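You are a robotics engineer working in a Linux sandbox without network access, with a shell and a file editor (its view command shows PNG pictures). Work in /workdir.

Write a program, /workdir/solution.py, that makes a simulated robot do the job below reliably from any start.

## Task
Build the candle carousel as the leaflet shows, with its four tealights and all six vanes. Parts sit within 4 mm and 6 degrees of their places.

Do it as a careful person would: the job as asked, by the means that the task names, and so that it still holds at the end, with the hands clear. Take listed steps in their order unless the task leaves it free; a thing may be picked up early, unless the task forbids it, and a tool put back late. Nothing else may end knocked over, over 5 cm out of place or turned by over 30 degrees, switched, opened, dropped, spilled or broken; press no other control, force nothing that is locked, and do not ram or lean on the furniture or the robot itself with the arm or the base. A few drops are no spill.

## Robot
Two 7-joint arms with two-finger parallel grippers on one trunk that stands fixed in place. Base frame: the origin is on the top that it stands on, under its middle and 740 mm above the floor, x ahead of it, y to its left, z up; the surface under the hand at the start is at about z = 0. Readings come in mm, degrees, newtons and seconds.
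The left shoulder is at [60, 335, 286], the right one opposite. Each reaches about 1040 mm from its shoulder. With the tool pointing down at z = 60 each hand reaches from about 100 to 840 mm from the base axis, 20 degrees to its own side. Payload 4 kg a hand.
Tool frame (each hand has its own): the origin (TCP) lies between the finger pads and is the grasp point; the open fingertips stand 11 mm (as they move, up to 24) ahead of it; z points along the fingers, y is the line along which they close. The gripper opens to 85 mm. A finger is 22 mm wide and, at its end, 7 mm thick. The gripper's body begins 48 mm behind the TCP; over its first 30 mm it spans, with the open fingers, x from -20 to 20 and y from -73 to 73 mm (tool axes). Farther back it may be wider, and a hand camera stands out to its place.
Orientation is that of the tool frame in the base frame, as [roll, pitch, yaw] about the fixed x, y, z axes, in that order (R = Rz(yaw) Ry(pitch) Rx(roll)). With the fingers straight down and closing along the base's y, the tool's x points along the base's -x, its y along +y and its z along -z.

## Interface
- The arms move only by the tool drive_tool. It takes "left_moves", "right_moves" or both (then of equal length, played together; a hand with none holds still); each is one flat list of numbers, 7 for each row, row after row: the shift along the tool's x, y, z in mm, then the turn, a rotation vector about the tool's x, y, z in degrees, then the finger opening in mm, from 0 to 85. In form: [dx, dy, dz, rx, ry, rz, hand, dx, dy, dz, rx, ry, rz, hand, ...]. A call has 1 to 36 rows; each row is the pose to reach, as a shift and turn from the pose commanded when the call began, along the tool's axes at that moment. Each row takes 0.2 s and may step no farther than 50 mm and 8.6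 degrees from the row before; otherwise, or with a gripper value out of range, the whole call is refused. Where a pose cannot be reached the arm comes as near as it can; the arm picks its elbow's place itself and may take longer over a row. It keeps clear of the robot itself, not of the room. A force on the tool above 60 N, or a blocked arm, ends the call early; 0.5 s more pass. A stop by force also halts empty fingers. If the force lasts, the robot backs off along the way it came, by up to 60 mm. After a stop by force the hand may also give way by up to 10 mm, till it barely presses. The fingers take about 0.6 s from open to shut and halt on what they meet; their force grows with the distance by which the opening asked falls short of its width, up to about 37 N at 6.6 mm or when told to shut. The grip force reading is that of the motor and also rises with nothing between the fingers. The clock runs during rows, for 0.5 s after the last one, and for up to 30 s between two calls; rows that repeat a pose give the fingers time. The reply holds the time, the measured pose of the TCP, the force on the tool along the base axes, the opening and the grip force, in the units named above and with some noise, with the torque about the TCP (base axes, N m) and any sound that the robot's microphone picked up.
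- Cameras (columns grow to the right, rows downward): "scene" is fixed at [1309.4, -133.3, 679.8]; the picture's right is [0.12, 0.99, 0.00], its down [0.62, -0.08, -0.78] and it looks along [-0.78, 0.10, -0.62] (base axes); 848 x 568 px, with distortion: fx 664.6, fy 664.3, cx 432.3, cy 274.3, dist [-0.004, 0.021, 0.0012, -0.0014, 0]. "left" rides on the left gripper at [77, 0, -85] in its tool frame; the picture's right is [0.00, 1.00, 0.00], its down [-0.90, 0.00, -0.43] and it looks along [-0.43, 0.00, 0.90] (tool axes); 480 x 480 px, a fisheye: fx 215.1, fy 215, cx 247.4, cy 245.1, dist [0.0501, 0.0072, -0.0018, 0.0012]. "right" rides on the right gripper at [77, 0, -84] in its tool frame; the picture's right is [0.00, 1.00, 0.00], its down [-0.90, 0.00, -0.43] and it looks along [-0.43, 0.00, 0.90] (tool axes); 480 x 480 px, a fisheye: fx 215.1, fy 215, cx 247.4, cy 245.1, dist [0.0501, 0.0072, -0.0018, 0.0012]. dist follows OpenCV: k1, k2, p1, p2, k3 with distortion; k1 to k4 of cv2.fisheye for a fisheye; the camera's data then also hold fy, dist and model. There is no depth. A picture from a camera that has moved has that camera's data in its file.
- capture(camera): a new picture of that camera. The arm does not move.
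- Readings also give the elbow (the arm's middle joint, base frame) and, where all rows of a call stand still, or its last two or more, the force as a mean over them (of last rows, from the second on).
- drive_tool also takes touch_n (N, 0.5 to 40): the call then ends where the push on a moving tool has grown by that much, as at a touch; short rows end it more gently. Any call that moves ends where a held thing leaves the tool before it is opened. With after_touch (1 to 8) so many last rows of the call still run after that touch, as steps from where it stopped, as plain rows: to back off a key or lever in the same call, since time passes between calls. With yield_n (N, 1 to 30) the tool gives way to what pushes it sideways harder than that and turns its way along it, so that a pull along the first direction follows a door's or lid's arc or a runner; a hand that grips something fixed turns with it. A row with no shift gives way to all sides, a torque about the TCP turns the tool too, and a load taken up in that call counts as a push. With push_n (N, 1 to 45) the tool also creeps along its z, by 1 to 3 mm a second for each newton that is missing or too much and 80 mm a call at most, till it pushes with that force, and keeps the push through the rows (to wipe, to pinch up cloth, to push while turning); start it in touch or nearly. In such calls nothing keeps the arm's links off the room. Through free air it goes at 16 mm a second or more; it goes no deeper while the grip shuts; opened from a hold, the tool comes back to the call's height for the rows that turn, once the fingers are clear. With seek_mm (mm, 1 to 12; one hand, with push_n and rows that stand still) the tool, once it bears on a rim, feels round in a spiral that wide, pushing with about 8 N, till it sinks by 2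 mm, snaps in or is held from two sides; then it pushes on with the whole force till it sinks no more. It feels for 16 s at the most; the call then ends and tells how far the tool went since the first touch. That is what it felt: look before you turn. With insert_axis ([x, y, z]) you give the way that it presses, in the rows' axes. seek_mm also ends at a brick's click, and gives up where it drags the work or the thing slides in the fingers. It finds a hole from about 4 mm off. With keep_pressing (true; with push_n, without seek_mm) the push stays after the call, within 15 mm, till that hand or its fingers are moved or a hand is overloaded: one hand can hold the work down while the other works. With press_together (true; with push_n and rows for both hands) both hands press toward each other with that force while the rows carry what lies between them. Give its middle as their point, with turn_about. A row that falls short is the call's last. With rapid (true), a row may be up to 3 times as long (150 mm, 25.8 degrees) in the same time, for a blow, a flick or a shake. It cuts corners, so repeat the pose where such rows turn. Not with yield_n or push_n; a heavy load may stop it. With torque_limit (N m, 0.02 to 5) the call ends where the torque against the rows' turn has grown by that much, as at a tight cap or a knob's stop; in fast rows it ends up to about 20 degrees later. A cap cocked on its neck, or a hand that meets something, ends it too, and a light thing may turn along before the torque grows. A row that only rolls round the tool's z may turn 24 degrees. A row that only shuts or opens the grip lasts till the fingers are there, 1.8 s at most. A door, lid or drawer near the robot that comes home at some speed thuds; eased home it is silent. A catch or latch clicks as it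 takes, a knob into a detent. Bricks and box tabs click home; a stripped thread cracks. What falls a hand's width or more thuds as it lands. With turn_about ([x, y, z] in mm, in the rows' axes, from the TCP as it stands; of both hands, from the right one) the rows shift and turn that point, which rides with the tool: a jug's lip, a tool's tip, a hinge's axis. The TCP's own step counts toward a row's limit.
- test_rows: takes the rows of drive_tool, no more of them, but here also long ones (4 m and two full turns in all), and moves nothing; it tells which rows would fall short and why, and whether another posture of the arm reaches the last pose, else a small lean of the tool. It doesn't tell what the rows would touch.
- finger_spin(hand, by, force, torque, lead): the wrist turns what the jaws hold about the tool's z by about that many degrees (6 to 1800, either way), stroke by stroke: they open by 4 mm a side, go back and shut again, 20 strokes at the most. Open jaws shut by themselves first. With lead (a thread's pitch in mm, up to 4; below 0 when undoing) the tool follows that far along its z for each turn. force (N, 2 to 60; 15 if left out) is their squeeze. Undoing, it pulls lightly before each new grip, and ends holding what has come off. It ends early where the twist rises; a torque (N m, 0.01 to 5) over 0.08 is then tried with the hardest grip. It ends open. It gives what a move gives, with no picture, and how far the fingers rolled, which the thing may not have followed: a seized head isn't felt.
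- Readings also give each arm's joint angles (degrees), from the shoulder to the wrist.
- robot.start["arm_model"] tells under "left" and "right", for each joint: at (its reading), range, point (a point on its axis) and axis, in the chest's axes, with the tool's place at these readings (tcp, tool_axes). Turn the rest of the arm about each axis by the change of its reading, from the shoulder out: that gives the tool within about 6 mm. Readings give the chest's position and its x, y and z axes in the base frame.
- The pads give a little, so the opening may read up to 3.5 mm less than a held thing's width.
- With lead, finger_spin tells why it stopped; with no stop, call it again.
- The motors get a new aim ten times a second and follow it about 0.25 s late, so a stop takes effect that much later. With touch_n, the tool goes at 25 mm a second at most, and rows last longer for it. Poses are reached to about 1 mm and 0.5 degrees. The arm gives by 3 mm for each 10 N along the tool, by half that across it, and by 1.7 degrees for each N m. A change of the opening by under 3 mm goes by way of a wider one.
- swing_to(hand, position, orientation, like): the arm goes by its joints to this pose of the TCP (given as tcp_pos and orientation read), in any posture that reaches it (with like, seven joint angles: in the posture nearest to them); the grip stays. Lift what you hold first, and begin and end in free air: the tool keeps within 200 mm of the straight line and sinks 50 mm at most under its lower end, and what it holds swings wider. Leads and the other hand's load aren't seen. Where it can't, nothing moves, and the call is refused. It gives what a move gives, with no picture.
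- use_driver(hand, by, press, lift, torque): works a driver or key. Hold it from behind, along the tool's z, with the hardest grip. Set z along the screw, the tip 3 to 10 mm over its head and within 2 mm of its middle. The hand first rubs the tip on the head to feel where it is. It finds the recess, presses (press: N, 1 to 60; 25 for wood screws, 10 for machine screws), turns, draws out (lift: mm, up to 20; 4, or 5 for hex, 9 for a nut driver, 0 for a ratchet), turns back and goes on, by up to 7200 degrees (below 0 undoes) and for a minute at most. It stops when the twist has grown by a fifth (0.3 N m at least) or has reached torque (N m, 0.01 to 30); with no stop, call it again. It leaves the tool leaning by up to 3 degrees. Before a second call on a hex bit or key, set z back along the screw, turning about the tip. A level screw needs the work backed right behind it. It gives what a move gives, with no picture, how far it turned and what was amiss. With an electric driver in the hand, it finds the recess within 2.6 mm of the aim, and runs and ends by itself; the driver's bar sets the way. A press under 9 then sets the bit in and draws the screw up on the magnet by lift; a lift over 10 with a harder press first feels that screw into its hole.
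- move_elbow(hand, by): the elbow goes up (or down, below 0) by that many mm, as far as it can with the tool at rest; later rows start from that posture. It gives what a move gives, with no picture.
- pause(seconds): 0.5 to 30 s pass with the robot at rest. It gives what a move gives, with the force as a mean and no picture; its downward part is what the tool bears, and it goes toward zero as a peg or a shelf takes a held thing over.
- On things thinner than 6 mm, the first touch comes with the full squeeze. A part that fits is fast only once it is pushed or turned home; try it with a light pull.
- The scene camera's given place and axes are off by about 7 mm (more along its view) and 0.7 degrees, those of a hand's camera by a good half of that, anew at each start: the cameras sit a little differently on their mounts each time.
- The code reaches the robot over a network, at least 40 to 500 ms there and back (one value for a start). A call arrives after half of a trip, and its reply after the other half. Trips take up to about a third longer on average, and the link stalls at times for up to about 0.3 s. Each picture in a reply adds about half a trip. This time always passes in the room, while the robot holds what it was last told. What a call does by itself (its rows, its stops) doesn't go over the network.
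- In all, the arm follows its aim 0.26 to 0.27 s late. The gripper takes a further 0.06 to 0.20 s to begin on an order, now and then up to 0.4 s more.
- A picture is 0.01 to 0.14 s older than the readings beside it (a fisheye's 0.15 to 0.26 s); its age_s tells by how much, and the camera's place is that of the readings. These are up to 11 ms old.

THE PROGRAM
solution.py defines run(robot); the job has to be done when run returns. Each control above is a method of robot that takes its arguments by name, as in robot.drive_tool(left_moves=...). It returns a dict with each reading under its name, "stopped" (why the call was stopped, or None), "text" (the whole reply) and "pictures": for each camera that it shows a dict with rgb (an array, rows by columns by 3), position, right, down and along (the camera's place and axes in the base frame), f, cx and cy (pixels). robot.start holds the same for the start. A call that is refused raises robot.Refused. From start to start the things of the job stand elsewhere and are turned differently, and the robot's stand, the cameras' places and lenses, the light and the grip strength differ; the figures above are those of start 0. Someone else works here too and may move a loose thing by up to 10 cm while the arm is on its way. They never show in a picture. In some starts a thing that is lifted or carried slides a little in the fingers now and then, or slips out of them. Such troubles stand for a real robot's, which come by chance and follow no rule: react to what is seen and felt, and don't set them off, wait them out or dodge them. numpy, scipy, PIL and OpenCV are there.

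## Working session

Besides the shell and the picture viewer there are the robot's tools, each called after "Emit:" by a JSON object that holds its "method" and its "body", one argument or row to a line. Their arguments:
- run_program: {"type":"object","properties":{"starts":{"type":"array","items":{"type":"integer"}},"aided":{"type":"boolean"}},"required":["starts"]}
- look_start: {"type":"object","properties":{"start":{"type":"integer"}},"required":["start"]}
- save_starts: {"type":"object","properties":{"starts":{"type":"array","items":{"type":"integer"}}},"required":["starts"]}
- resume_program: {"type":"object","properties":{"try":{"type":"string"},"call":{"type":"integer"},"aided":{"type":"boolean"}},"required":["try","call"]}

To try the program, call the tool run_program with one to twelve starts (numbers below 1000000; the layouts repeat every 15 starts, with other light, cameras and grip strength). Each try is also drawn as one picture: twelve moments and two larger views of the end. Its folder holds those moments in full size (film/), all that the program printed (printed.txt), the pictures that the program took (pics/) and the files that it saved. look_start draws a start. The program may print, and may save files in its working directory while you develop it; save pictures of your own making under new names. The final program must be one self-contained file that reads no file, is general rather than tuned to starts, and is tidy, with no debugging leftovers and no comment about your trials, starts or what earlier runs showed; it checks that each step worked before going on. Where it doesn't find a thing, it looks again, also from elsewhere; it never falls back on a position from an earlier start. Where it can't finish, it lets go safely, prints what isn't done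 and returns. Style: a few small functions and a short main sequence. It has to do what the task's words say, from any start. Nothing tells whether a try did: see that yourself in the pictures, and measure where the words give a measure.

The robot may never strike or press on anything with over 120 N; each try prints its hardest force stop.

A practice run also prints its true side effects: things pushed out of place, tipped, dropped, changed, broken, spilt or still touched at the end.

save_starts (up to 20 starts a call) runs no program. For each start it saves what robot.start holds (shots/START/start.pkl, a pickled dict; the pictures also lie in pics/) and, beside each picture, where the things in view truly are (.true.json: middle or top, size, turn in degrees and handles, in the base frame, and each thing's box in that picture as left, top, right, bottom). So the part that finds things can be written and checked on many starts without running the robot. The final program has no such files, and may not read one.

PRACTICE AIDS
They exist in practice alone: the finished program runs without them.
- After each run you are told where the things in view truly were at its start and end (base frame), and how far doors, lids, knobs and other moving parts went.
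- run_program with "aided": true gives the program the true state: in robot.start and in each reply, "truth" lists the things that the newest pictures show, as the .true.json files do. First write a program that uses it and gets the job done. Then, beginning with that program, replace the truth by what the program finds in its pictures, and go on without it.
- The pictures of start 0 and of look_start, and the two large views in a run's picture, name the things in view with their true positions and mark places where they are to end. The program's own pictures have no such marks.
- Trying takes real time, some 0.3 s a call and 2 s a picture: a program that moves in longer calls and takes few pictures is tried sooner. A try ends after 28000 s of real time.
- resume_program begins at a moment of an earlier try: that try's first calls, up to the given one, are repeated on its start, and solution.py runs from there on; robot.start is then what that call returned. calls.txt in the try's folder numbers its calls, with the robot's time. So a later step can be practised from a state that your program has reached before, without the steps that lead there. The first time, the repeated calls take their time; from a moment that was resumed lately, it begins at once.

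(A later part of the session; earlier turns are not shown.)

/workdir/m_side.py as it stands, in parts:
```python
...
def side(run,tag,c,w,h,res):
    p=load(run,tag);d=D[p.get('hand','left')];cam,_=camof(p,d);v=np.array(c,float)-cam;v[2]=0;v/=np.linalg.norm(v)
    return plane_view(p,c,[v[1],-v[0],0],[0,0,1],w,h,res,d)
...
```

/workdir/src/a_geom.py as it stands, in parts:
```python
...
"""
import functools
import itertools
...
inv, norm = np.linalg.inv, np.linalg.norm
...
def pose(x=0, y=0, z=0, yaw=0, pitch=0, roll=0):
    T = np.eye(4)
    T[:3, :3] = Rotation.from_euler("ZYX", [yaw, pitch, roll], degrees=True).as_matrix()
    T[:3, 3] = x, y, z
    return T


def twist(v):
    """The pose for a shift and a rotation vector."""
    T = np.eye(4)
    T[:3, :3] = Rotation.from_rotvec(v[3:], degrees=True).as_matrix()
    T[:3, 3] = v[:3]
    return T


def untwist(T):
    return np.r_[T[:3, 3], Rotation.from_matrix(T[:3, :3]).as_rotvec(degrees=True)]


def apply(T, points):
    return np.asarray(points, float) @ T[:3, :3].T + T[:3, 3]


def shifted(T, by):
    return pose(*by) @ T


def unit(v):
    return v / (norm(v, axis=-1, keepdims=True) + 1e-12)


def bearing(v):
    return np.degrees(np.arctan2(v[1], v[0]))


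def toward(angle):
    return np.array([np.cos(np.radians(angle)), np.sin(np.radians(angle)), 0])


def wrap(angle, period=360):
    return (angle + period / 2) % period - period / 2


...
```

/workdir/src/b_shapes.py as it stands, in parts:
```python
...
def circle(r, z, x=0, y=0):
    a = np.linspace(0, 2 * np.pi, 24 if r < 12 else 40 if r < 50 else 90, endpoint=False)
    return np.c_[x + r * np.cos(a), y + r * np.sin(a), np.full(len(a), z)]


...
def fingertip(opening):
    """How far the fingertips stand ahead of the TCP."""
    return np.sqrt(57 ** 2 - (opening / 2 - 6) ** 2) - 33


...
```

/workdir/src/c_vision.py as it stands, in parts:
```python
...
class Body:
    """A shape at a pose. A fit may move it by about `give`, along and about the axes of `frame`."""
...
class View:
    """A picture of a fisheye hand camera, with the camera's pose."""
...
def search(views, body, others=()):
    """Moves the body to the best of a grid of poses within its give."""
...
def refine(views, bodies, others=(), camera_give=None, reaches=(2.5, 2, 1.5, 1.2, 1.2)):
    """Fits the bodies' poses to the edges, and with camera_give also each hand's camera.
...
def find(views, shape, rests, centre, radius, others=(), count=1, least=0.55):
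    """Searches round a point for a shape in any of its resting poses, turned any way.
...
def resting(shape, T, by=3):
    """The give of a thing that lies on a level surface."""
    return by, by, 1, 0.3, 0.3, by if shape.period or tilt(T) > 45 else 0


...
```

View /workdir/v/a.png

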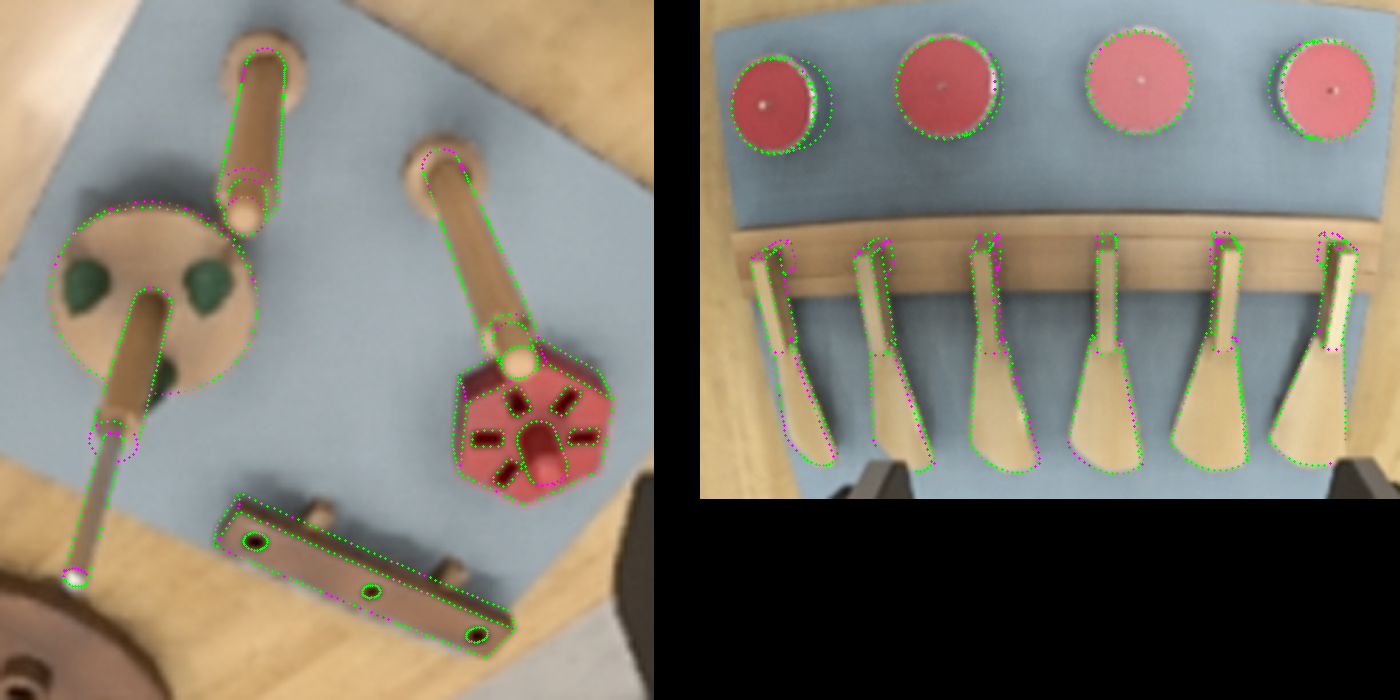

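```bash
cd /workdir; cat > src/d_arm.py <<'EOF'
# ------------------------------------------------------------------ arms

DOWN = pose(yaw=180, roll=180)    # fingers down, the camera looking along +x
WRIST, NEAREST, FARTHEST = 310, 268, 720    # wrist behind the TCP; its distances from the shoulder


def hand_pose(point, heading, lean=0, roll=0):
    """A tool pose. With a negative lean the wrist tips over toward the camera's side."""
    return pose(*point, heading, lean, roll) @ DOWN


def hand_angles(T):
    return Rotation.from_matrix((T @ DOWN)[:3, :3]).as_euler("ZYX", degrees=True)


class Trouble(Exception):
    """A step did not work out."""


class Arm:
    def __init__(self, robot, name, readings):
        self.robot, self.name, self.readings = robot, name, readings
        self.side = 1 if name == "left" else -1
        self.shoulder = np.array(robot.start["arm_model"][name]["point"][1]) + readings["chest position"]
        self.goal, self.opening, self.mount = self.T, min(85, self.width), np.eye(4)
        self.heading = self.unwound(self.T)[0]
        self.other = None

    @property
    def T(self):
        return pose(*self.readings[self.name + "_tcp_pos"],
                    *self.readings[self.name + "_orientation"][::-1])

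    @property
    def width(self):
        return self.readings[self.name + "_grip_width"]

    @property
    def force(self):
        return np.array(self.readings[self.name + "_contact_force"])

    def body(self, with_camera=True):
        return Body(gripper(round(self.width), with_camera), self.T)

    def stretch(self, T):
        """How far the wrist lies outside the comfortable shell round the shoulder."""
        d = norm(apply(T, (0, 0, -WRIST)) - self.shoulder)
        return max(0, d - FARTHEST, NEAREST - d)

    def unwound(self, T):
        """The heading within the one turn that the wrist allows, and its room to the stops."""
        ahead = bearing(apply(T, (0, 0, -WRIST)) - self.shoulder) - 12 * self.side
        turn = self.side * (hand_angles(T)[0] - ahead) % 360
        return ahead + self.side * turn, min(turn, 360 - turn)

    def drive(self, poses, **options):
        """Runs through the poses. Returns why the robot stopped early, or None."""
        for first in range(0, len(poses), 20):
            part = poses[first:first + 20]
            rows = [float(v) for T in part for v in (*untwist(inv(self.goal) @ T), self.opening)]
            reply = self.robot.drive_tool(**{self.name + "_moves": rows}, **options)
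            self.readings.update(reply)
            if reply["stopped"]:
                way = unit(part[-1][:3, 3] - self.goal[:3, 3])
                on_line = shifted(self.goal, way * (way @ (self.T - self.goal)[:3, 3]))
                straight = norm((on_line - self.T)[:3, 3]) < 4 and norm(untwist(inv(on_line) @ self.T)[3:]) < 2
                self.goal = on_line if straight else self.T
                return reply["stopped"]
            self.goal = part[-1]
        error = untwist(inv(self.goal) @ self.T)
        if norm(error[:3]) > 9 or norm(error[3:]) > 4:
            self.goal = self.T
        return None

    def go(self, *targets, step=48, **options):
        """Moves through the targets in free air, turning the way that the wrist allows."""
        poses, last = [], self.goal
        heading = self.heading + wrap(hand_angles(last)[0] - self.heading)
        for T in targets:
            a, b = np.r_[last[:3, 3], heading, hand_angles(last)[1:]], np.r_[T[:3, 3], hand_angles(T)]
            b[3], room = self.unwound(T)
            if room < 20:
                b[3] = min((b[3], b[3] + 360 * np.sign(self.unwound(T @ pose(yaw=180))[0] - b[3])),
                           key=lambda h: abs(h - heading))
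            count = int(max(norm(b[:3] - a[:3]) / step, norm(b[3:] - a[3:]) / 8)) + 1
            poses += [hand_pose(v[:3], *v[3:]) for v in np.linspace(a, b, count + 1)[1:]]
            last, heading = T, b[3]
        before = poses[-2] if len(poses) > 1 else self.goal
        ease = untwist(inv(last) @ before)
        poses[-1:] = [last @ twist(ease * share) for share in (0.25, 0.05, 0)]
        stopped = self.drive(poses, **options)
        self.heading = heading
        error = untwist(inv(last) @ self.T)
        if stopped or norm(error[:3]) > 9 or norm(error[3:]) > 4:
            self.heading = self.unwound(self.T)[0]
            raise Trouble(f"the {self.name} hand did not get there ({stopped or 'out of reach'})")
        self.goal = self.goal @ twist(0.3 * error)

    def shift(self, by, step=10, **options):
        """A straight move from the commanded pose."""
        count = int(norm(by) / step) + 1
        return self.drive([shifted(self.goal, np.multiply(by, (i + 1) / count))
                           for i in range(count)], **options)

    def aim(self, T, point=(0, 0, 0), within=0.4, tries=6):
        """Nudges the tool till a point that rides with it is where the pose T would have it."""
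        for attempt in range(tries):
            error = apply(T, point) - apply(self.T, point)
            turn = untwist(inv(self.T) @ T)[3:]
            if norm(error * [1, 1, 0.5]) < within and norm(turn) < 0.7:
                break
            gain = 1 if attempt == 0 or norm(error) > 2 else 0.7
            goal = self.goal @ pose(*point) @ twist(np.r_[0, 0, 0, turn * (norm(turn) > 0.5)])
            goal = shifted(goal @ inv(pose(*point)), gain * error)
            move = untwist(inv(self.goal) @ goal)
            count = int(max(norm(move[:3]) / 4, norm(move[3:]) / 3)) + 1
            self.drive([self.goal @ twist(move * (i + 1) / count) for i in range(count)])

    def grip(self, opening):
        self.opening = float(np.clip(opening, 0, 85))
        self.drive([self.goal])

    def look(self):
        picture = self.robot.capture(camera=self.name)["pictures"][self.name]
        view = View(picture, self.name, self.mount)
        view.grippers = [self.body(False), self.other.body()]
        return view


def viewpoint(target, heading, distance, lean=0, off_axis=0):
    """The tool pose whose camera sees the target from that far, off_axis toward the fingers."""
    seen = np.array([77, 0, -85]) + distance * np.roll(toward(25.5 + off_axis), 2) [[0, 1, 2]] * 0
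    angle = np.radians(25.5 + off_axis)
    seen = np.array([77, 0, -85]) + distance * np.array([-np.sin(angle), 0, np.cos(angle)])
    return hand_pose(target, heading, lean) @ pose(*-seen)


EOF
sed -i '/np.roll(toward(25.5/d' src/d_arm.py
cat > src/e_work.py <<'EOF'
# ------------------------------------------------------------------ the work

Grasp = collections.namedtuple("Grasp", "point floor width margin headings")
GRASPS = {    # middle of the contact, lowest height of the fingers, width there, gap of each finger
    TEALIGHT: Grasp((0, 0, 12), 6.5, 38, 8, None),
    POST: Grasp((0, 0, 116), 100, 14, 10, None),
    SPINDLE: Grasp((0, 0, 150), 131, 6, 12, None),
    BRIDGE: Grasp((0, 0, 6), -2, 22, 10, (0, 180)),
    HUB: Grasp((0, 0, 13), 3, 60, 9, range(30, 390, 60)),
    VANE: Grasp((21, 0, 18), 14, 7, 7, (0,)),
}
RESTS = {TEALIGHT: pose(z=MAT), POST: pose(z=MAT), SPINDLE: pose(z=MAT + 2),
         BRIDGE: pose(z=MAT + 12), HUB: pose(z=MAT), VANE: pose(z=MAT + 2.8, pitch=3)}
CAMERA_PLAY = (0.4, 0.4, 0.4, 0.05, 0.05, 0.05)
HELD_GIVE = (3, 0.4, 3, 0.7, 5, 0.7)
CLEAR = 215    # a height above everything on the mats


class Bench:
    """The two arms and what is known of the things on the table."""

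    def __init__(self, robot):
        readings = dict(robot.start)
        self.left, self.right = Arm(robot, "left", readings), Arm(robot, "right", readings)
        self.left.other, self.right.other = self.right, self.left
        self.base, self.loose, self.fitted = None, [], []

    @property
    def things(self):
        return [self.base, *self.loose, *self.fitted]

    def without(self, *bodies):
        return [b for b in self.things if b not in bodies]

    def all(self, shape):
        return [b for b in self.fitted if b.shape is shape]

    def move_base(self, T):
        for body in self.fitted:
            body.T = T @ inv(self.base.T) @ body.T
        self.base.T = T

    def obstacles(self, *ignored):
        """Points on everything that a hand must not meet."""
        columns = [circle(50, z, *xy) for z in range(0, 330, 30)
                   for xy in ((0, 0), self.left.shoulder[:2], self.right.shoulder[:2])]
        return np.vstack(columns + [apply(b.T, b.shape.points[::5]) for b in self.without(*ignored)])


def clearance(T, opening, obstacles):
    near = obstacles[norm(obstacles - apply(T, (0, 0, -100)), axis=1) < 260]
    return gripper(round(opening)).distance(apply(inv(T), near)) if len(near) else 100


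def survey(bench):
    """Finds the base, calibrates both hand cameras on it and finds the parts."""
    left, right = bench.left, bench.right
    for arm, T in ((right, hand_pose((640, -230, 290), -30, 0)), (left, hand_pose((400, 150, 330), 0, 10))):
        arm.go(shifted(arm.goal, (0, 0, max(0, 335 - arm.goal[2, 3]))), T)
    bench.base, = find([left.look()], BASE, [pose()], (480, 0), 220)
    centre = bench.base.T[:3, 3]
    for arm, headings in ((left, (20, 110, 200, 280)), (right, (-30, -120, -210, -290))):
        views = []
        for heading, distance, lean in zip(headings, (210, 250, 200, 230), (20, 0, 25, -10)):
            arm.go(viewpoint(centre + [0, 0, 25], heading, distance, lean))
            views.append(arm.look())
        calibrate(arm, views, bench.base)
        if arm is left:
            arm.go(shifted(arm.goal, (0, 0, 150)), hand_pose((340, 200, 280), 200, 0))
            views = [arm.look()]
            hub, = find(views, HUB, [RESTS[HUB]], (300, 200), 300)
            arm.go(viewpoint((*hub.T[:2, 3] + [-40, -70], 30), 130, 330, 15))
            views.append(arm.look())
            bench.loose += [hub]
            for shape, count, radius in ((BRIDGE, 1, 180), (SPINDLE, 1, 240), (POST, 2, 240)):
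                bench.loose += find(views, shape, [RESTS[shape]], hub.T[:2, 3], radius, bench.things, count)
        else:
            arm.go(shifted(arm.goal, (0, 0, 80)), hand_pose((660, -210, 170), -40, 0))
            views = [arm.look()]
            lights = find(views, TEALIGHT, [RESTS[TEALIGHT]], (660, -210), 300, count=4)
            middle = np.mean([b.T[:3, 3] for b in lights], axis=0)
            bench.loose += lights + find(views, VANE, [RESTS[VANE]], middle, 220, lights, 6)


def calibrate(arm, views, base):
    """Finds how the camera really sits on the hand, from views of the base all round."""
    for view in views:
        alone = Body(BASE, base.T, (6, 6, 3, 0, 0, 0))
        search([view], alone)
        refine([view], [alone])
        view.seen = alone.T[:3, 3]
    A = np.vstack([np.c_[np.eye(3), -view.T[:3, :3]] for view in views] + [0.3 * np.eye(6)[2:3]])
    guess = np.linalg.lstsq(A, np.r_[np.concatenate([view.seen for view in views]), 0], rcond=None)[0]
    for view in views:
        view.T = view.T @ pose(*guess[3:])
    body = Body(BASE, shifted(base.T, guess[:3] - base.T[:3, 3]), (3, 3, 1, 0.1, 0.1, 3))
    rest = refine(views, [body], camera_give=(3, 3, 3, 0.5, 0.5, 0.5), reaches=(3, 2.5, 2, 1.5, 1.2, 1.2))
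    arm.mount = arm.mount @ pose(*guess[3:]) @ rest[arm.name]
    base.T, base.support = body.T, body.support


def watch(bench, arm, height):
    """Parks the idle hand beside the base, its camera on the axis at that height."""
    line = bearing(bench.base.T[:3, 0])
    stands = [a for a in (line + k for k in (-160, -20, 20, 160, 200, 340))]
    wanted = 95 if arm is bench.left else -50
    arm.stand = wanted if arm is bench.left else min(stands, key=lambda a: abs(wrap(a - wanted)))
    target = bench.base.T[:3, 3] + [0, 0, height]
    T = viewpoint(target, arm.stand + 180, 265, -25, 18)
    above = lambda pose_: shifted(pose_, (0, 0, max(0, 150 - pose_[2, 3])))
    arm.go(above(arm.goal), above(T), T)


def grasp_pose(part, heading, lean):
    grasp = GRASPS[part.shape]
    point = apply(part.T, grasp.point)
    slope = np.radians(abs(lean))
    sink = (grasp.point[2] - grasp.floor - 11 * np.sin(slope)) / np.cos(slope)
    return hand_pose(point, heading, lean) @ pose(z=sink - fingertip(grasp.width))


def choose_grasp(bench, arm, part):
    """The heading and lean with which the arm reaches the part best and clear of the rest."""
    grasp, obstacles = GRASPS[part.shape], bench.obstacles(part)
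    yaw = bearing(part.T[:3, 0])
    headings = range(0, 360, 15) if grasp.headings is None else [yaw + h for h in grasp.headings]

    def cost(choice):
        T = grasp_pose(part, *choice)
        room = clearance(T, grasp.width + 2 * grasp.margin, obstacles)
        return (abs(choice[1]) + 4 * arm.stretch(T) + 2 * arm.stretch(shifted(T, (0, 0, 45)))
                + 3 * max(0, 30 - arm.unwound(T)[1]) + 2 * max(0, 20 - room) + 30 * max(0, 4 - room)
                + 0.02 * abs(arm.unwound(T)[0] - arm.heading))

    return min(itertools.product(headings, range(0, -45, -5)), key=cost)


def travel(bench, arm, T, height):
    """Up to a height, across, and down to the pose."""
    up = lambda P: shifted(P, (0, 0, max(0, height - P[2, 3])))
    way = [up(arm.goal), up(T), T]
    for i in range(2):
        while arm.stretch(way[i]) > 8 and norm(way[i][:2, 3] - arm.shoulder[:2]) > 400:
            way[i] = shifted(way[i], 5 * unit((arm.shoulder - way[i][:3, 3]) * [1, 1, 0]))
    arm.go(*way)


def pick(bench, arm, part, height):
    """Takes the part up. Returns its pose in the hand."""
    grasp = GRASPS[part.shape]
    heading, lean = choose_grasp(bench, arm, part)
    offset = heading - bearing(part.T[:3, 0])
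    top = apply(part.T, part.shape.points)[:, 2].max()
    rise = top + 22 - apply(part.T, (0, 0, grasp.floor))[2]
    arm.opening = grasp.width + 2 * grasp.margin
    travel(bench, arm, shifted(grasp_pose(part, heading, lean), (0, 0, rise)), height)
    views = [arm.look()]
    seen = Body(part.shape, part.T, resting(part.shape, part.T))
    seen.give[2] = 0.3
    search(views, seen, bench.without(part))
    refine(views, [seen], bench.without(part))
    note("pre-grasp", views, [seen], bench.without(part), part.T)
    part.T = seen.T
    if grasp.headings is not None:
        heading = bearing(part.T[:3, 0]) + offset
    T = grasp_pose(part, heading, lean)
    arm.aim(shifted(T, (0, 0, rise - 15)), within=1.5)
    if arm.shift((T - arm.T)[:3, 3], touch_n=6):
        raise Trouble("the fingers met something")
    arm.aim(T, within=0.7, tries=4)
    held = inv(arm.T) @ part.T
    held[1, 3] -= apply(held, grasp.point)[1]
    arm.grip(0)
    if abs(arm.width - grasp.width) > 3:
        raise Trouble("the fingers missed")
    bench.loose.remove(part)
    arm.shift((0, 0, 35), step=7)
    return held


def sight(bench, arm, shape, held, targets=()):
    """Looks with both cameras at the held part and its place. Returns the part's pose in the hand."""
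    views = [arm.look(), arm.other.look()]
    frame = arm.T @ pose(*apply(held, GRASPS[shape].point))
    part = Body(shape, arm.T @ held, HELD_GIVE, frame)
    base = Body(BASE, bench.base.T, (2, 2, 0.3, 0.05, 0.05, 2))
    others = bench.without(bench.base, *targets)
    search(views, base, [part, *targets, *others])
    for body in targets:
        body.frame = pose(*body.T[:3, 3])
        search(views, body, [part, base, *others])
    search(views, part, [base, *targets, *others])
    part.frame = frame
    refine(views, [part, base, *targets], others, CAMERA_PLAY)
    note("sight", views, [part, base, *targets], others, arm.T @ held)
    kept = [body.T for body in targets]
    bench.move_base(base.T)
    for body, T in zip(targets, kept):
        body.T = T
    return inv(arm.T) @ part.T


def upright(held, heading, place, round_part):
    """The tool pose that holds the part at the place; a round part may turn to suit the heading."""
    T = place @ inv(held)
    if round_part:
        T = place @ pose(yaw=heading - hand_angles(T)[0]) @ inv(held)
    return T


def choose_heading(bench, arm, shape, held, place):
    """The turn of the part about its axis that suits the arm, the room and the other camera."""
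    obstacles, grasp = bench.obstacles(), GRASPS[shape]
    obstacles = np.vstack([obstacles, apply(arm.other.T, arm.other.body().shape.points[::8])])

    def cost(turn):
        T = place @ pose(yaw=turn) @ inv(held)
        room = clearance(T, grasp.width + 2 * grasp.margin, obstacles)
        across = abs(wrap(hand_angles(T)[0] - arm.other.stand - 90, 180))
        return (0.5 * across + 4 * arm.stretch(shifted(T, (0, 0, 50))) + 3 * max(0, 30 - arm.unwound(T)[1])
                + 2 * max(0, 20 - room) + 0.03 * abs(arm.unwound(T)[0] - arm.heading))

    return pose(yaw=min(range(0, 360, shape.period or 10), key=cost))


def lower(arm, T, depth, force):
    """Goes down from over the pose T till it meets something. Returns how far above T it is."""
    arm.shift((0, 0, T[2, 3] - depth - arm.T[2, 3]), step=3, touch_n=force)
    return arm.T[2, 3] - T[2, 3]


def insert(bench, arm, shape, held, where, depth, height, targets=(), force=4):
    """Sets the held part into its place, which it enters `depth` before it is home."""
    turn = choose_heading(bench, arm, shape, held, where())
    home = lambda: where() @ turn @ inv(held)
    travel(bench, arm, shifted(home(), (0, 0, depth + 14)), height)
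    for attempt in range(5):
        held = sight(bench, arm, shape, held, targets)
        tip = held[:3, 3]
        arm.aim(shifted(home(), (0, 0, depth + 2)), tip, tries=8)
        short = lower(arm, home(), 4, force)
        note("short %.1f, off %s" % (short, (apply(arm.T, tip) - apply(home(), tip)).round(1)))
        if short < 2.5:
            break
        arm.shift((0, 0, depth + 4 - short))
    else:
        raise Trouble(f"the {shape.name} does not go in")
    return held


def release(bench, arm, shape, held):
    grasp = GRASPS[shape]
    part = Body(shape, arm.T @ held)
    arm.grip(grasp.width + 2 * grasp.margin)
    top = apply(part.T, shape.points)[:, 2].max()
    arm.shift((0, 0, top + 25 - apply(part.T, (0, 0, grasp.floor))[2]), step=8)
    views = [arm.look(), arm.other.look()]
    part.give = np.array([1, 1, 1, 2, 2, 3 if shape.period else 0.0])
    part.frame = pose(*part.T[:3, 3])
    search(views, part, bench.things)
    refine(views, [part], bench.things, CAMERA_PLAY)
    note("released", views, [part], bench.things, arm.T @ held)
    bench.fitted.append(part)


def fit(bench, arm, shape, where, depth, heights, targets=()):
    part = min((b for b in bench.loose if b.shape is shape), key=lambda b: norm(b.T[:3, 3] - bench.base.T[:3, 3]))
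    held = pick(bench, arm, part, heights[0])
    held = insert(bench, arm, shape, held, where, depth, heights[1], targets)
    release(bench, arm, shape, held)


def run(robot):
    bench = Bench(robot)
    left, right = bench.left, bench.right
    on_base = lambda *point: lambda: bench.base.T @ pose(*point)
    survey(bench)
    note("survey", None, bench.things)
    travel(bench, left, hand_pose((450, 250, 280), 270), 280)
    watch(bench, left, 50)
    for ring in RINGS:
        fit(bench, right, TEALIGHT, on_base(*ring, 18), 6, (110, 110))
    left.go(shifted(left.goal, (0, 0, 150)))
    watch(bench, right, 80)
    for x in (-SPAN, SPAN):
        fit(bench, left, POST, on_base(x, 0, 18), 17, (260, 330))
    fit(bench, left, SPINDLE, on_base(0, 0, 24), 18, (260, 365))
EOF
sed -i 's/^import functools/import collections\nimport functools/' src/a_geom.py
cat > src/z_debug.py <<'EOF'


# ---- practice hooks
import pickle, time
np.set_printoptions(suppress=True, precision=2, linewidth=200)
_S = {'n': 0, 'truth': None, 't0': time.time(), 't': 0}
def ppose(T): return '(%.1f %.1f %.1f | %.1f %.1f %.1f)' % (*T[:3, 3], *Rotation.from_matrix(T[:3, :3]).as_euler('ZYX', degrees=True))
def note(text, views=None, bodies=(), others=(), before=None):
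    line = '## %s' % text
    if views:
        _S['n'] += 1
        line += ' [n%d]' % _S['n']
        pickle.dump({'text': text, 'before': before, 'views': [(dict(v.lens), v.hand, v.T, [(g.shape.args, g.T) for g in v.grippers]) for v in views],
                     'bodies': [(b.shape.name, b.T, b.give, b.frame) for b in bodies], 'others': [(b.shape.name, b.T) for b in others], 'truth': _S['truth']}, open('n%03d.pkl' % _S['n'], 'wb'))
    for b in bodies:
        line += ' %s %s s%.2f' % (b.shape.name, ppose(b.T), b.support)
    if before is not None: line += ' was ' + ppose(before)
    if views and _S['truth']:
        c = apply(bodies[0].T, (bodies[0].shape.points.min(0) + bodies[0].shape.points.max(0)) / 2)
        same = [t for t in _S['truth'] if bodies[0].shape.name in t['name']]
        if same:
            t = min(same, key=lambda t: norm(np.array(t['centre']) - c))
            line += ' TRUE d%s yaw %d tilt %d' % ((np.array(t['centre']) - c).round(1), t['yaw'], t['tilt'])
    print(line)
_gripper = gripper
def gripper(*a):
    s = _gripper(*a); s.args = a
    return s
class _Spy:
    def __init__(s, robot): s.robot, s.start, s.Refused, s.n = robot, robot.start, robot.Refused, 0
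    def __getattr__(s, name):
        def call(**kw):
            r = getattr(s.robot, name)(**kw); s.n += 1
            if r.get('truth'): _S['truth'] = r['truth']
            if name == 'drive_tool':
                h = 'left' if 'left_moves' in kw else 'right'; m = kw[h + '_moves']
                extra = {k: v for k, v in r.items() if not k.startswith(('left', 'right', 'chest')) and k not in ('t', 'text', 'stopped', 'truth', 'pictures')}
                print('  c%d t%.0f/%.0f %s n%d d%s p%s o%s F%s w%.1f j7 %d %s %s %s' % (s.n, r['t'], time.time() - _S['t0'], h[0], len(m) // 7, np.round(m[-7:-4], 1), r[h + '_tcp_pos'], hand_angles(pose(0, 0, 0, *r[h + '_orientation'][::-1])).round(1), r[h + '_contact_force'], r[h + '_grip_width'], r[h + '_joint angles'][6], {k: v for k, v in kw.items() if 'moves' not in k} or '', (r['stopped'] or '')[:110], extra or ''))
            return r
        return call
_run = run
def run(robot):
    _run(_Spy(robot))
    print('real time %.0f' % (time.time() - _S['t0']))
EOF
cat > build.sh <<'EOF'
cd /workdir; cat src/[a-z]_*.py > solution.py; python3 -m py_compile solution.py
EOF
sh build.sh
```

```text
(no output)
```

Emit:
{"method": "run_program", "body": {
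  "starts": [0],
  "aided": true
}}

```text
start 0: the program crashed; ended at 126 s after 79 calls; force stops 0; side effects: spin light is still touched; picture: runs/005_start0/film.png
truly, at the start (base frame, mm): carousel base middle [489.0, 20.0, 21.0], turned 144.0 degrees; carousel vane middle [827.0, -200.0, 22.0], turned -36.0 degrees; carousel vane middle [800.0, -238.0, 22.0], turned -36.0 degrees; carousel vane middle [773.0, -275.0, 22.0], turned -36.0 degrees; carousel vane middle [747.0, -312.0, 22.0], turned -36.0 degrees; carousel vane middle [720.0, -350.0, 22.0], turned -36.0 degrees; carousel vane middle [693.0, -387.0, 22.0], turned -36.0 degrees; carousel tealight middle [731.0, -143.0, 17.0], turned 144.0 degrees; carousel tealight middle [690.0, -200.0, 17.0], turned 144.0 degrees; carousel tealight middle [649.0, -257.0, 17.0], turned 144.0 degrees; carousel tealight middle [608.0, -314.0, 17.0], turned 144.0 degrees; carousel post middle [147.0, 175.0, 81.0], turned 150.0 degrees; carousel post middle [185.0, 240.0, 81.0], turned 150.0 degrees; carousel spindle middle [228.0, 134.0, 96.0], turned 150.0 degrees; carousel bridge middle [369.0, 220.0, 27.0], turned -120.0 degrees; carousel hub middle [290.0, 283.0, 32.0], turned 150.0 degrees
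truly, at the end (base frame, mm): carousel base middle [489.0, 19.0, 21.0], turned 145.0 degrees; carousel vane middle [827.0, -200.0, 22.0], turned -36.0 degrees; carousel vane middle [800.0, -238.0, 22.0], turned -36.0 degrees; carousel vane middle [773.0, -275.0, 22.0], turned -36.0 degrees; carousel vane middle [747.0, -312.0, 22.0], turned -36.0 degrees; carousel vane middle [720.0, -350.0, 22.0], turned -36.0 degrees; carousel vane middle [693.0, -387.0, 22.0], turned -36.0 degrees; carousel tealight middle [417.0, 1.0, 36.0], turned 179.0 degrees; carousel tealight middle [690.0, -200.0, 17.0], turned 144.0 degrees; carousel tealight middle [649.0, -257.0, 17.0], turned 144.0 degrees; carousel tealight middle [608.0, -314.0, 17.0], turned 144.0 degrees; carousel post middle [147.0, 175.0, 81.0], turned 150.0 degrees; carousel post middle [185.0, 240.0, 81.0], turned 150.0 degrees; carousel spindle middle [228.0, 134.0, 96.0], turned 150.0 degrees; carousel bridge middle [369.0, 220.0, 27.0], turned -120.0 degrees; carousel hub middle [290.0, 283.0, 32.0], turned 150.0 degrees
112   
  c70 t118/204 r n1 d[-0.4  0.2  0.6] p[414.0, 1.0, 53.4] o[ 4.4 -3.6  0.2] F[-0.3, 0.2, 0.5] w37.6 j7 112   
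  c71 t119/205 r n1 d[-0.2 -0.5 -0.3] p[413.9, 0.7, 54.5] o[ 4.4 -3.6  0.2] F[-0.2, -0.7, 0.7] w37.6 j7 112   
  c72 t120/206 r n1 d[-0.3 -0.3  0.5] p[413.7, -0.3, 53.2] o[ 4.4 -3.6  0.2] F[0.8, 0.0, -0.5] w37.6 j7 112   
  c73 t121/210 r n4 d[ 0.7  0.  11.3] p[414.2, -0.4, 48.9] o[ 4.4 -3.6  0.2] F[0.2, 0.6, 0.9] w37.6 j7 112 {'touch_n': 4} stopped in row 4 (right hand): the force on the tool changed by as much as was asked; the commanded pose now l {'stopped in row 4 (right hand)': "the force on the tool changed by as much as was asked; the commanded pose now lies on the row's line, as far along as the tool got"}
## short 3.1, off [-0.1 -0.7  3.1]
  c74 t122/211 r n1 d[-0.4 -0.  -6.9] p[414.2, -0.6, 55.4] o[ 4.3 -3.6  0.2] F[0.0, -1.2, 0.1] w37.6 j7 112   
## sight [n6] tealight (415.8 -0.7 27.7 | 34.2 -1.0 -0.6) s0.85 base (489.1 19.3 0.4 | 144.6 0.2 -0.1) s0.67 was (415.5 -0.7 27.6 | 34.2 -0.2 -0.0) TRUE d[ 0.4  0.7 -0.7] yaw 178 tilt 2
  c77 t124/217 r n1 d[-0.2  0.9  1.5] p[414.7, 0.5, 53.6] o[ 4.9 -2.5 -0.1] F[-0.3, -0.2, 0.0] w37.6 j7 114   
  c78 t125/220 r n4 d[ 0.5  0.  11.7] p[414.4, -0.0, 48.8] o[ 4.9 -2.5 -0.1] F[-1.0, -1.0, 0.9] w37.6 j7 113 {'touch_n': 4} stopped in row 4 (right hand): the force on the tool changed by as much as was asked; the commanded pose now l {'stopped in row 4 (right hand)': "the force on the tool changed by as much as was asked; the commanded pose now lies on the row's line, as far along as the tool got"}
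## short 2.9, off [-0.  -0.4  2.9]
  c79 t126/221 r n1 d[-0.3 -0.  -7.1] p[415.4, 1.0, 55.7] o[ 4.9 -2.5 -0.1] F[0.8, 0.5, -1.3] w37.6 j7 114   
Traceback (most recent call last):
  File "solution.py", line 905, in run
    _run(_Spy(robot))
    ~~~~^^^^^^^^^^^^^
  File "solution.py", line 857, in run
    fit(bench, right, TEALIGHT, on_base(*ring, 18), 6, (110, 110))
    ~~~^^^^^^^^^^^^^^^^^^^^^^^^^^^^^^^^^^^^^^^^^^^^^^^^^^^^^^^^^^^
  File "solution.py", line 844, in fit
    held = insert(bench, arm, shape, held, where, depth, heights[1], targets)
  File "solution.py", line 822, in insert
    raise Trouble(f"the {shape.name} does not go in")
<run_path>.Trouble: the tealight does not go in
```

```bash
cd /workdir && ls && cat src/a_geom.py src/b_shapes.py
```

```text
__pycache__
build.sh
dev.py
explib.py
geo.py
m_base.py
m_col.py
m_dim.py
m_side.py
m_vane.py
mont.py
pics
runs
shots
solution.py
src
start0
t_find.py
v
xb.pkl
"""Builds the candle carousel: posts and tealights, spindle, bridge, hub, vanes.

Every part has a small solid model. Its edges are fitted to the pictures of the hand
cameras, both where it lies and while it is held, so that each grasp and each insertion
is aimed by what is seen just before. Units are mm, degrees and newtons.
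"""
import collections
import functools
import itertools

import cv2
import numpy as np
from scipy.spatial import ConvexHull
from scipy.spatial.transform import Rotation

inv, norm = np.linalg.inv, np.linalg.norm


# ------------------------------------------------------------------ geometry

def pose(x=0, y=0, z=0, yaw=0, pitch=0, roll=0):
    T = np.eye(4)
    T[:3, :3] = Rotation.from_euler("ZYX", [yaw, pitch, roll], degrees=True).as_matrix()
    T[:3, 3] = x, y, z
    return T


def twist(v):
    """The pose for a shift and a rotation vector."""
    T = np.eye(4)
    T[:3, :3] = Rotation.from_rotvec(v[3:], degrees=True).as_matrix()
    T[:3, 3] = v[:3]
    return T


def untwist(T):
    return np.r_[T[:3, 3], Rotation.from_matrix(T[:3, :3]).as_rotvec(degrees=True)]


def apply(T, points):
    return np.asarray(points, float) @ T[:3, :3].T + T[:3, 3]


def shifted(T, by):
    return pose(*by) @ T


def unit(v):
    return v / (norm(v, axis=-1, keepdims=True) + 1e-12)


def bearing(v):
    return np.degrees(np.arctan2(v[1], v[0]))


def toward(angle):
    return np.array([np.cos(np.radians(angle)), np.sin(np.radians(angle)), 0])


def wrap(angle, period=360):
    return (angle + period / 2) % period - period / 2


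def tilt(T):
    return np.degrees(np.arccos(np.clip(T[2, 2], -1, 1)))


def grid(*axes):
    return np.array(list(itertools.product(*axes)), float)


def span(half, step):
    n = int(round(half / step))
    return np.arange(-n, n + 1) * float(step)


# ------------------------------------------------------------------ shapes

RED, BROWN, WOOD, BRASS, ANY = 1, 22, 33, 40, np.nan    # hues


def circle(r, z, x=0, y=0):
    a = np.linspace(0, 2 * np.pi, 24 if r < 12 else 40 if r < 50 else 90, endpoint=False)
    return np.c_[x + r * np.cos(a), y + r * np.sin(a), np.full(len(a), z)]


def rod(r, z0, z1, x=0, y=0):
    return np.r_[circle(r, z0, x, y), circle(r, z1, x, y)]


def box(xs, ys, zs):
    return grid(xs, ys, zs)


class Shape:
    """Convex solids, each with a hue, and level outlines whose left side is the darker.

    The probe is a point that shows the shape's main hue. The shape looks the same after a
    turn by its period about z; a round one has none.
    """

    def __init__(self, solids, outlines=(), name="", probe=(0, 0, 0), period=0):
        self.name, self.probe, self.period = name, probe, period
        self.main_hue = next((hue for _, hue in solids if not np.isnan(hue)), ANY)
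        self.planes, self.balls, edges = [], [], []
        for corners, hue in solids:
            hull = ConvexHull(corners)
            faces = hull.equations
            self.planes.append(np.unique(faces.round(4), axis=0))
            middle = corners.mean(0)
            self.balls.append((middle, norm(corners - middle, axis=1).max()))
            for i, k in itertools.product(range(len(faces)), range(3)):
                j = hull.neighbors[i, k]
                if i < j and faces[i, :3] @ faces[j, :3] < 0.9995:
                    a, b = corners[np.delete(hull.simplices[i], k)]
                    n, m = faces[i, :3], faces[j, :3]
                    edges.append((a, b, n, m, n + m, hue, False))
        up = np.array([0, 0, 1.0])
        for line in outlines:
            for a, b in zip(line, np.roll(line, -1, axis=0)):
                edges.append((a, b, up, up, np.cross(b - a, up), ANY, True))
        samples = []
        for a, b, n, m, out, hue, drawn in edges:
            count = max(1, int(round(norm(b - a) / 3)))
            for t in (np.arange(count) + 0.5) / count:
                samples.append((a + t * (b - a), unit(b - a), n, m, unit(out), hue, drawn))
        (self.points, self.along, self.face_a, self.face_b, self.outward,
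         self.hue, self.drawn) = map(np.array, zip(*samples))
        self.sharp = self.drawn | ((self.face_a * self.face_b).sum(1) < 0.7)

    def facing(self, eye):
        """The edge samples that are outlines or creases as seen from the eye."""
        ray = unit(eye - self.points)
        a, b = (ray * self.face_a).sum(1), (ray * self.face_b).sum(1)
        return np.flatnonzero((a * b < 0) | (self.sharp & (np.minimum(a, b) > 0.12)))

    def hides(self, points, eye):
        """Which points lie behind or within the solids as seen from the eye."""
        hidden = np.zeros(len(points), bool)
        rays = unit(points - eye)
        for planes, (middle, radius) in zip(self.planes, self.balls):
            near = np.flatnonzero(norm(np.cross(rays, middle - eye), axis=1) < radius)
            start = points[near] @ planes[:, :3].T + planes[:, 3] + 0.25
            slope = (eye - points[near]) @ planes[:, :3].T
            t = -start / np.where(abs(slope) < 1e-9, 1e-9, slope)
            enter = np.where(slope <= -1e-9, t, 0).max(1, initial=0)
            leave = np.where(slope > -1e-9, t, 1).min(1, initial=1)
            hidden[near] |= enter < leave
        return hidden

    def distance(self, points):
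        """A lower bound of the distance from the solids to the nearest of the points."""
        return min((points @ p[:, :3].T + p[:, 3]).max(1).min() for p in self.planes)


def slot(angle):
    corners = [[SLOT + dx * 6.3, dy * 3.8, 22] for dx, dy in ((-1, -1), (1, -1), (1, 1), (-1, 1))]
    return apply(pose(yaw=angle), corners)


def blade():
    outline = [(32, 6), (89, 18), (95.5, 11), (98, 3)]
    corners = [(x, s * y, z) for x, y in outline for s in (-1, 1) for z in (-1.2, 1.2)]
    return apply(pose(z=18, roll=25), corners)


def fingertip(opening):
    """How far the fingertips stand ahead of the TCP."""
    return np.sqrt(57 ** 2 - (opening / 2 - 6) ** 2) - 33


@functools.lru_cache(None)
def gripper(opening, with_camera=True):
    tip, y = fingertip(opening), opening / 2
    solids = [box((-20, 20), (-40, 40), (-78, -48)), rod(46, -310, -90),
              box((-66, -38), (-16, 16), (-115, -82))]
    for side in ([1, 1, 1], [1, -1, 1]):
        solids.append(np.r_[box((-11.5, 11.5), (y, y + 8), [tip + 0.5]),
                            box((-11.5, 11.5), (y, y + 15), [tip - 38])] * side)
        solids.append(np.r_[box((-19, 19), (y + 1, y + 30), [tip - 33]),
                            box((-20, 20), (6, 54 + y / 2), (-78, -55))] * side)
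    if with_camera:
        solids.append(box((58, 104), (-18, 18), (-125, -76)))
    return Shape([(corners, ANY) for corners in solids])


SPAN, SLOT, MAT = 58, 20, 9    # socket and slot distances from the axis; the mats' thickness
RINGS = [76 * toward(a)[:2] for a in (50, 130, 230, 310)]
HEXAGON = [34.64 * toward(a)[:2] for a in range(30, 390, 60)]

BASE = Shape([(rod(105, 0, 18), BROWN), (rod(11, 18, 42), BRASS)]
             + [(rod(12.5, 18, 35, x), BROWN) for x in (-SPAN, SPAN)],
             [circle(4.3, 42)] + [circle(7.8, 35, x) for x in (-SPAN, SPAN)]
             + [circle(20.5, 24, *c) for c in RINGS] + [circle(23, 24, *c)[::-1] for c in RINGS],
             name="base", probe=(0, 40, 18), period=180)
POST = Shape([(rod(7, 0, 131), WOOD), (rod(4.5, 131, 143), WOOD)],
             name="post", probe=(0, 0, 70))
TEALIGHT = Shape([(rod(19, 0, 15), ANY), (rod(18.4, 15, 16), RED)],
                 name="tealight", probe=(8, 0, 16))
SPINDLE = Shape([(rod(2.5, 0, 22), ANY), (rod(38, 22, 27), WOOD), (rod(7, 27, 113), WOOD),
                 (rod(3, 113, 170), ANY)],
                name="spindle", probe=(0, 0, 90))
BRIDGE = Shape([(box((-72, 72), (-11, 11), (0, 12)), BROWN)],
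               [circle(5, 12, -SPAN), circle(4, 12), circle(5, 12, SPAN)],
               name="bridge", probe=(20, 0, 12), period=180)
HUB = Shape([(np.array([(*c, z) for c in HEXAGON for z in (0, 22)]), RED),
             (np.r_[rod(8, 22, 43), circle(5, 46)], RED)],
            [slot(a) for a in range(0, 360, 60)],
            name="hub", probe=(0, 0, 46), period=60)
VANE = Shape([(box((-6, 6), (-3.5, 3.5), (0, 12)), WOOD),
              (box((-6, 36), (-3.5, 3.5), (12, 24)), WOOD), (blade(), WOOD)],
             name="vane", probe=(70, 0, 19), period=360)
```

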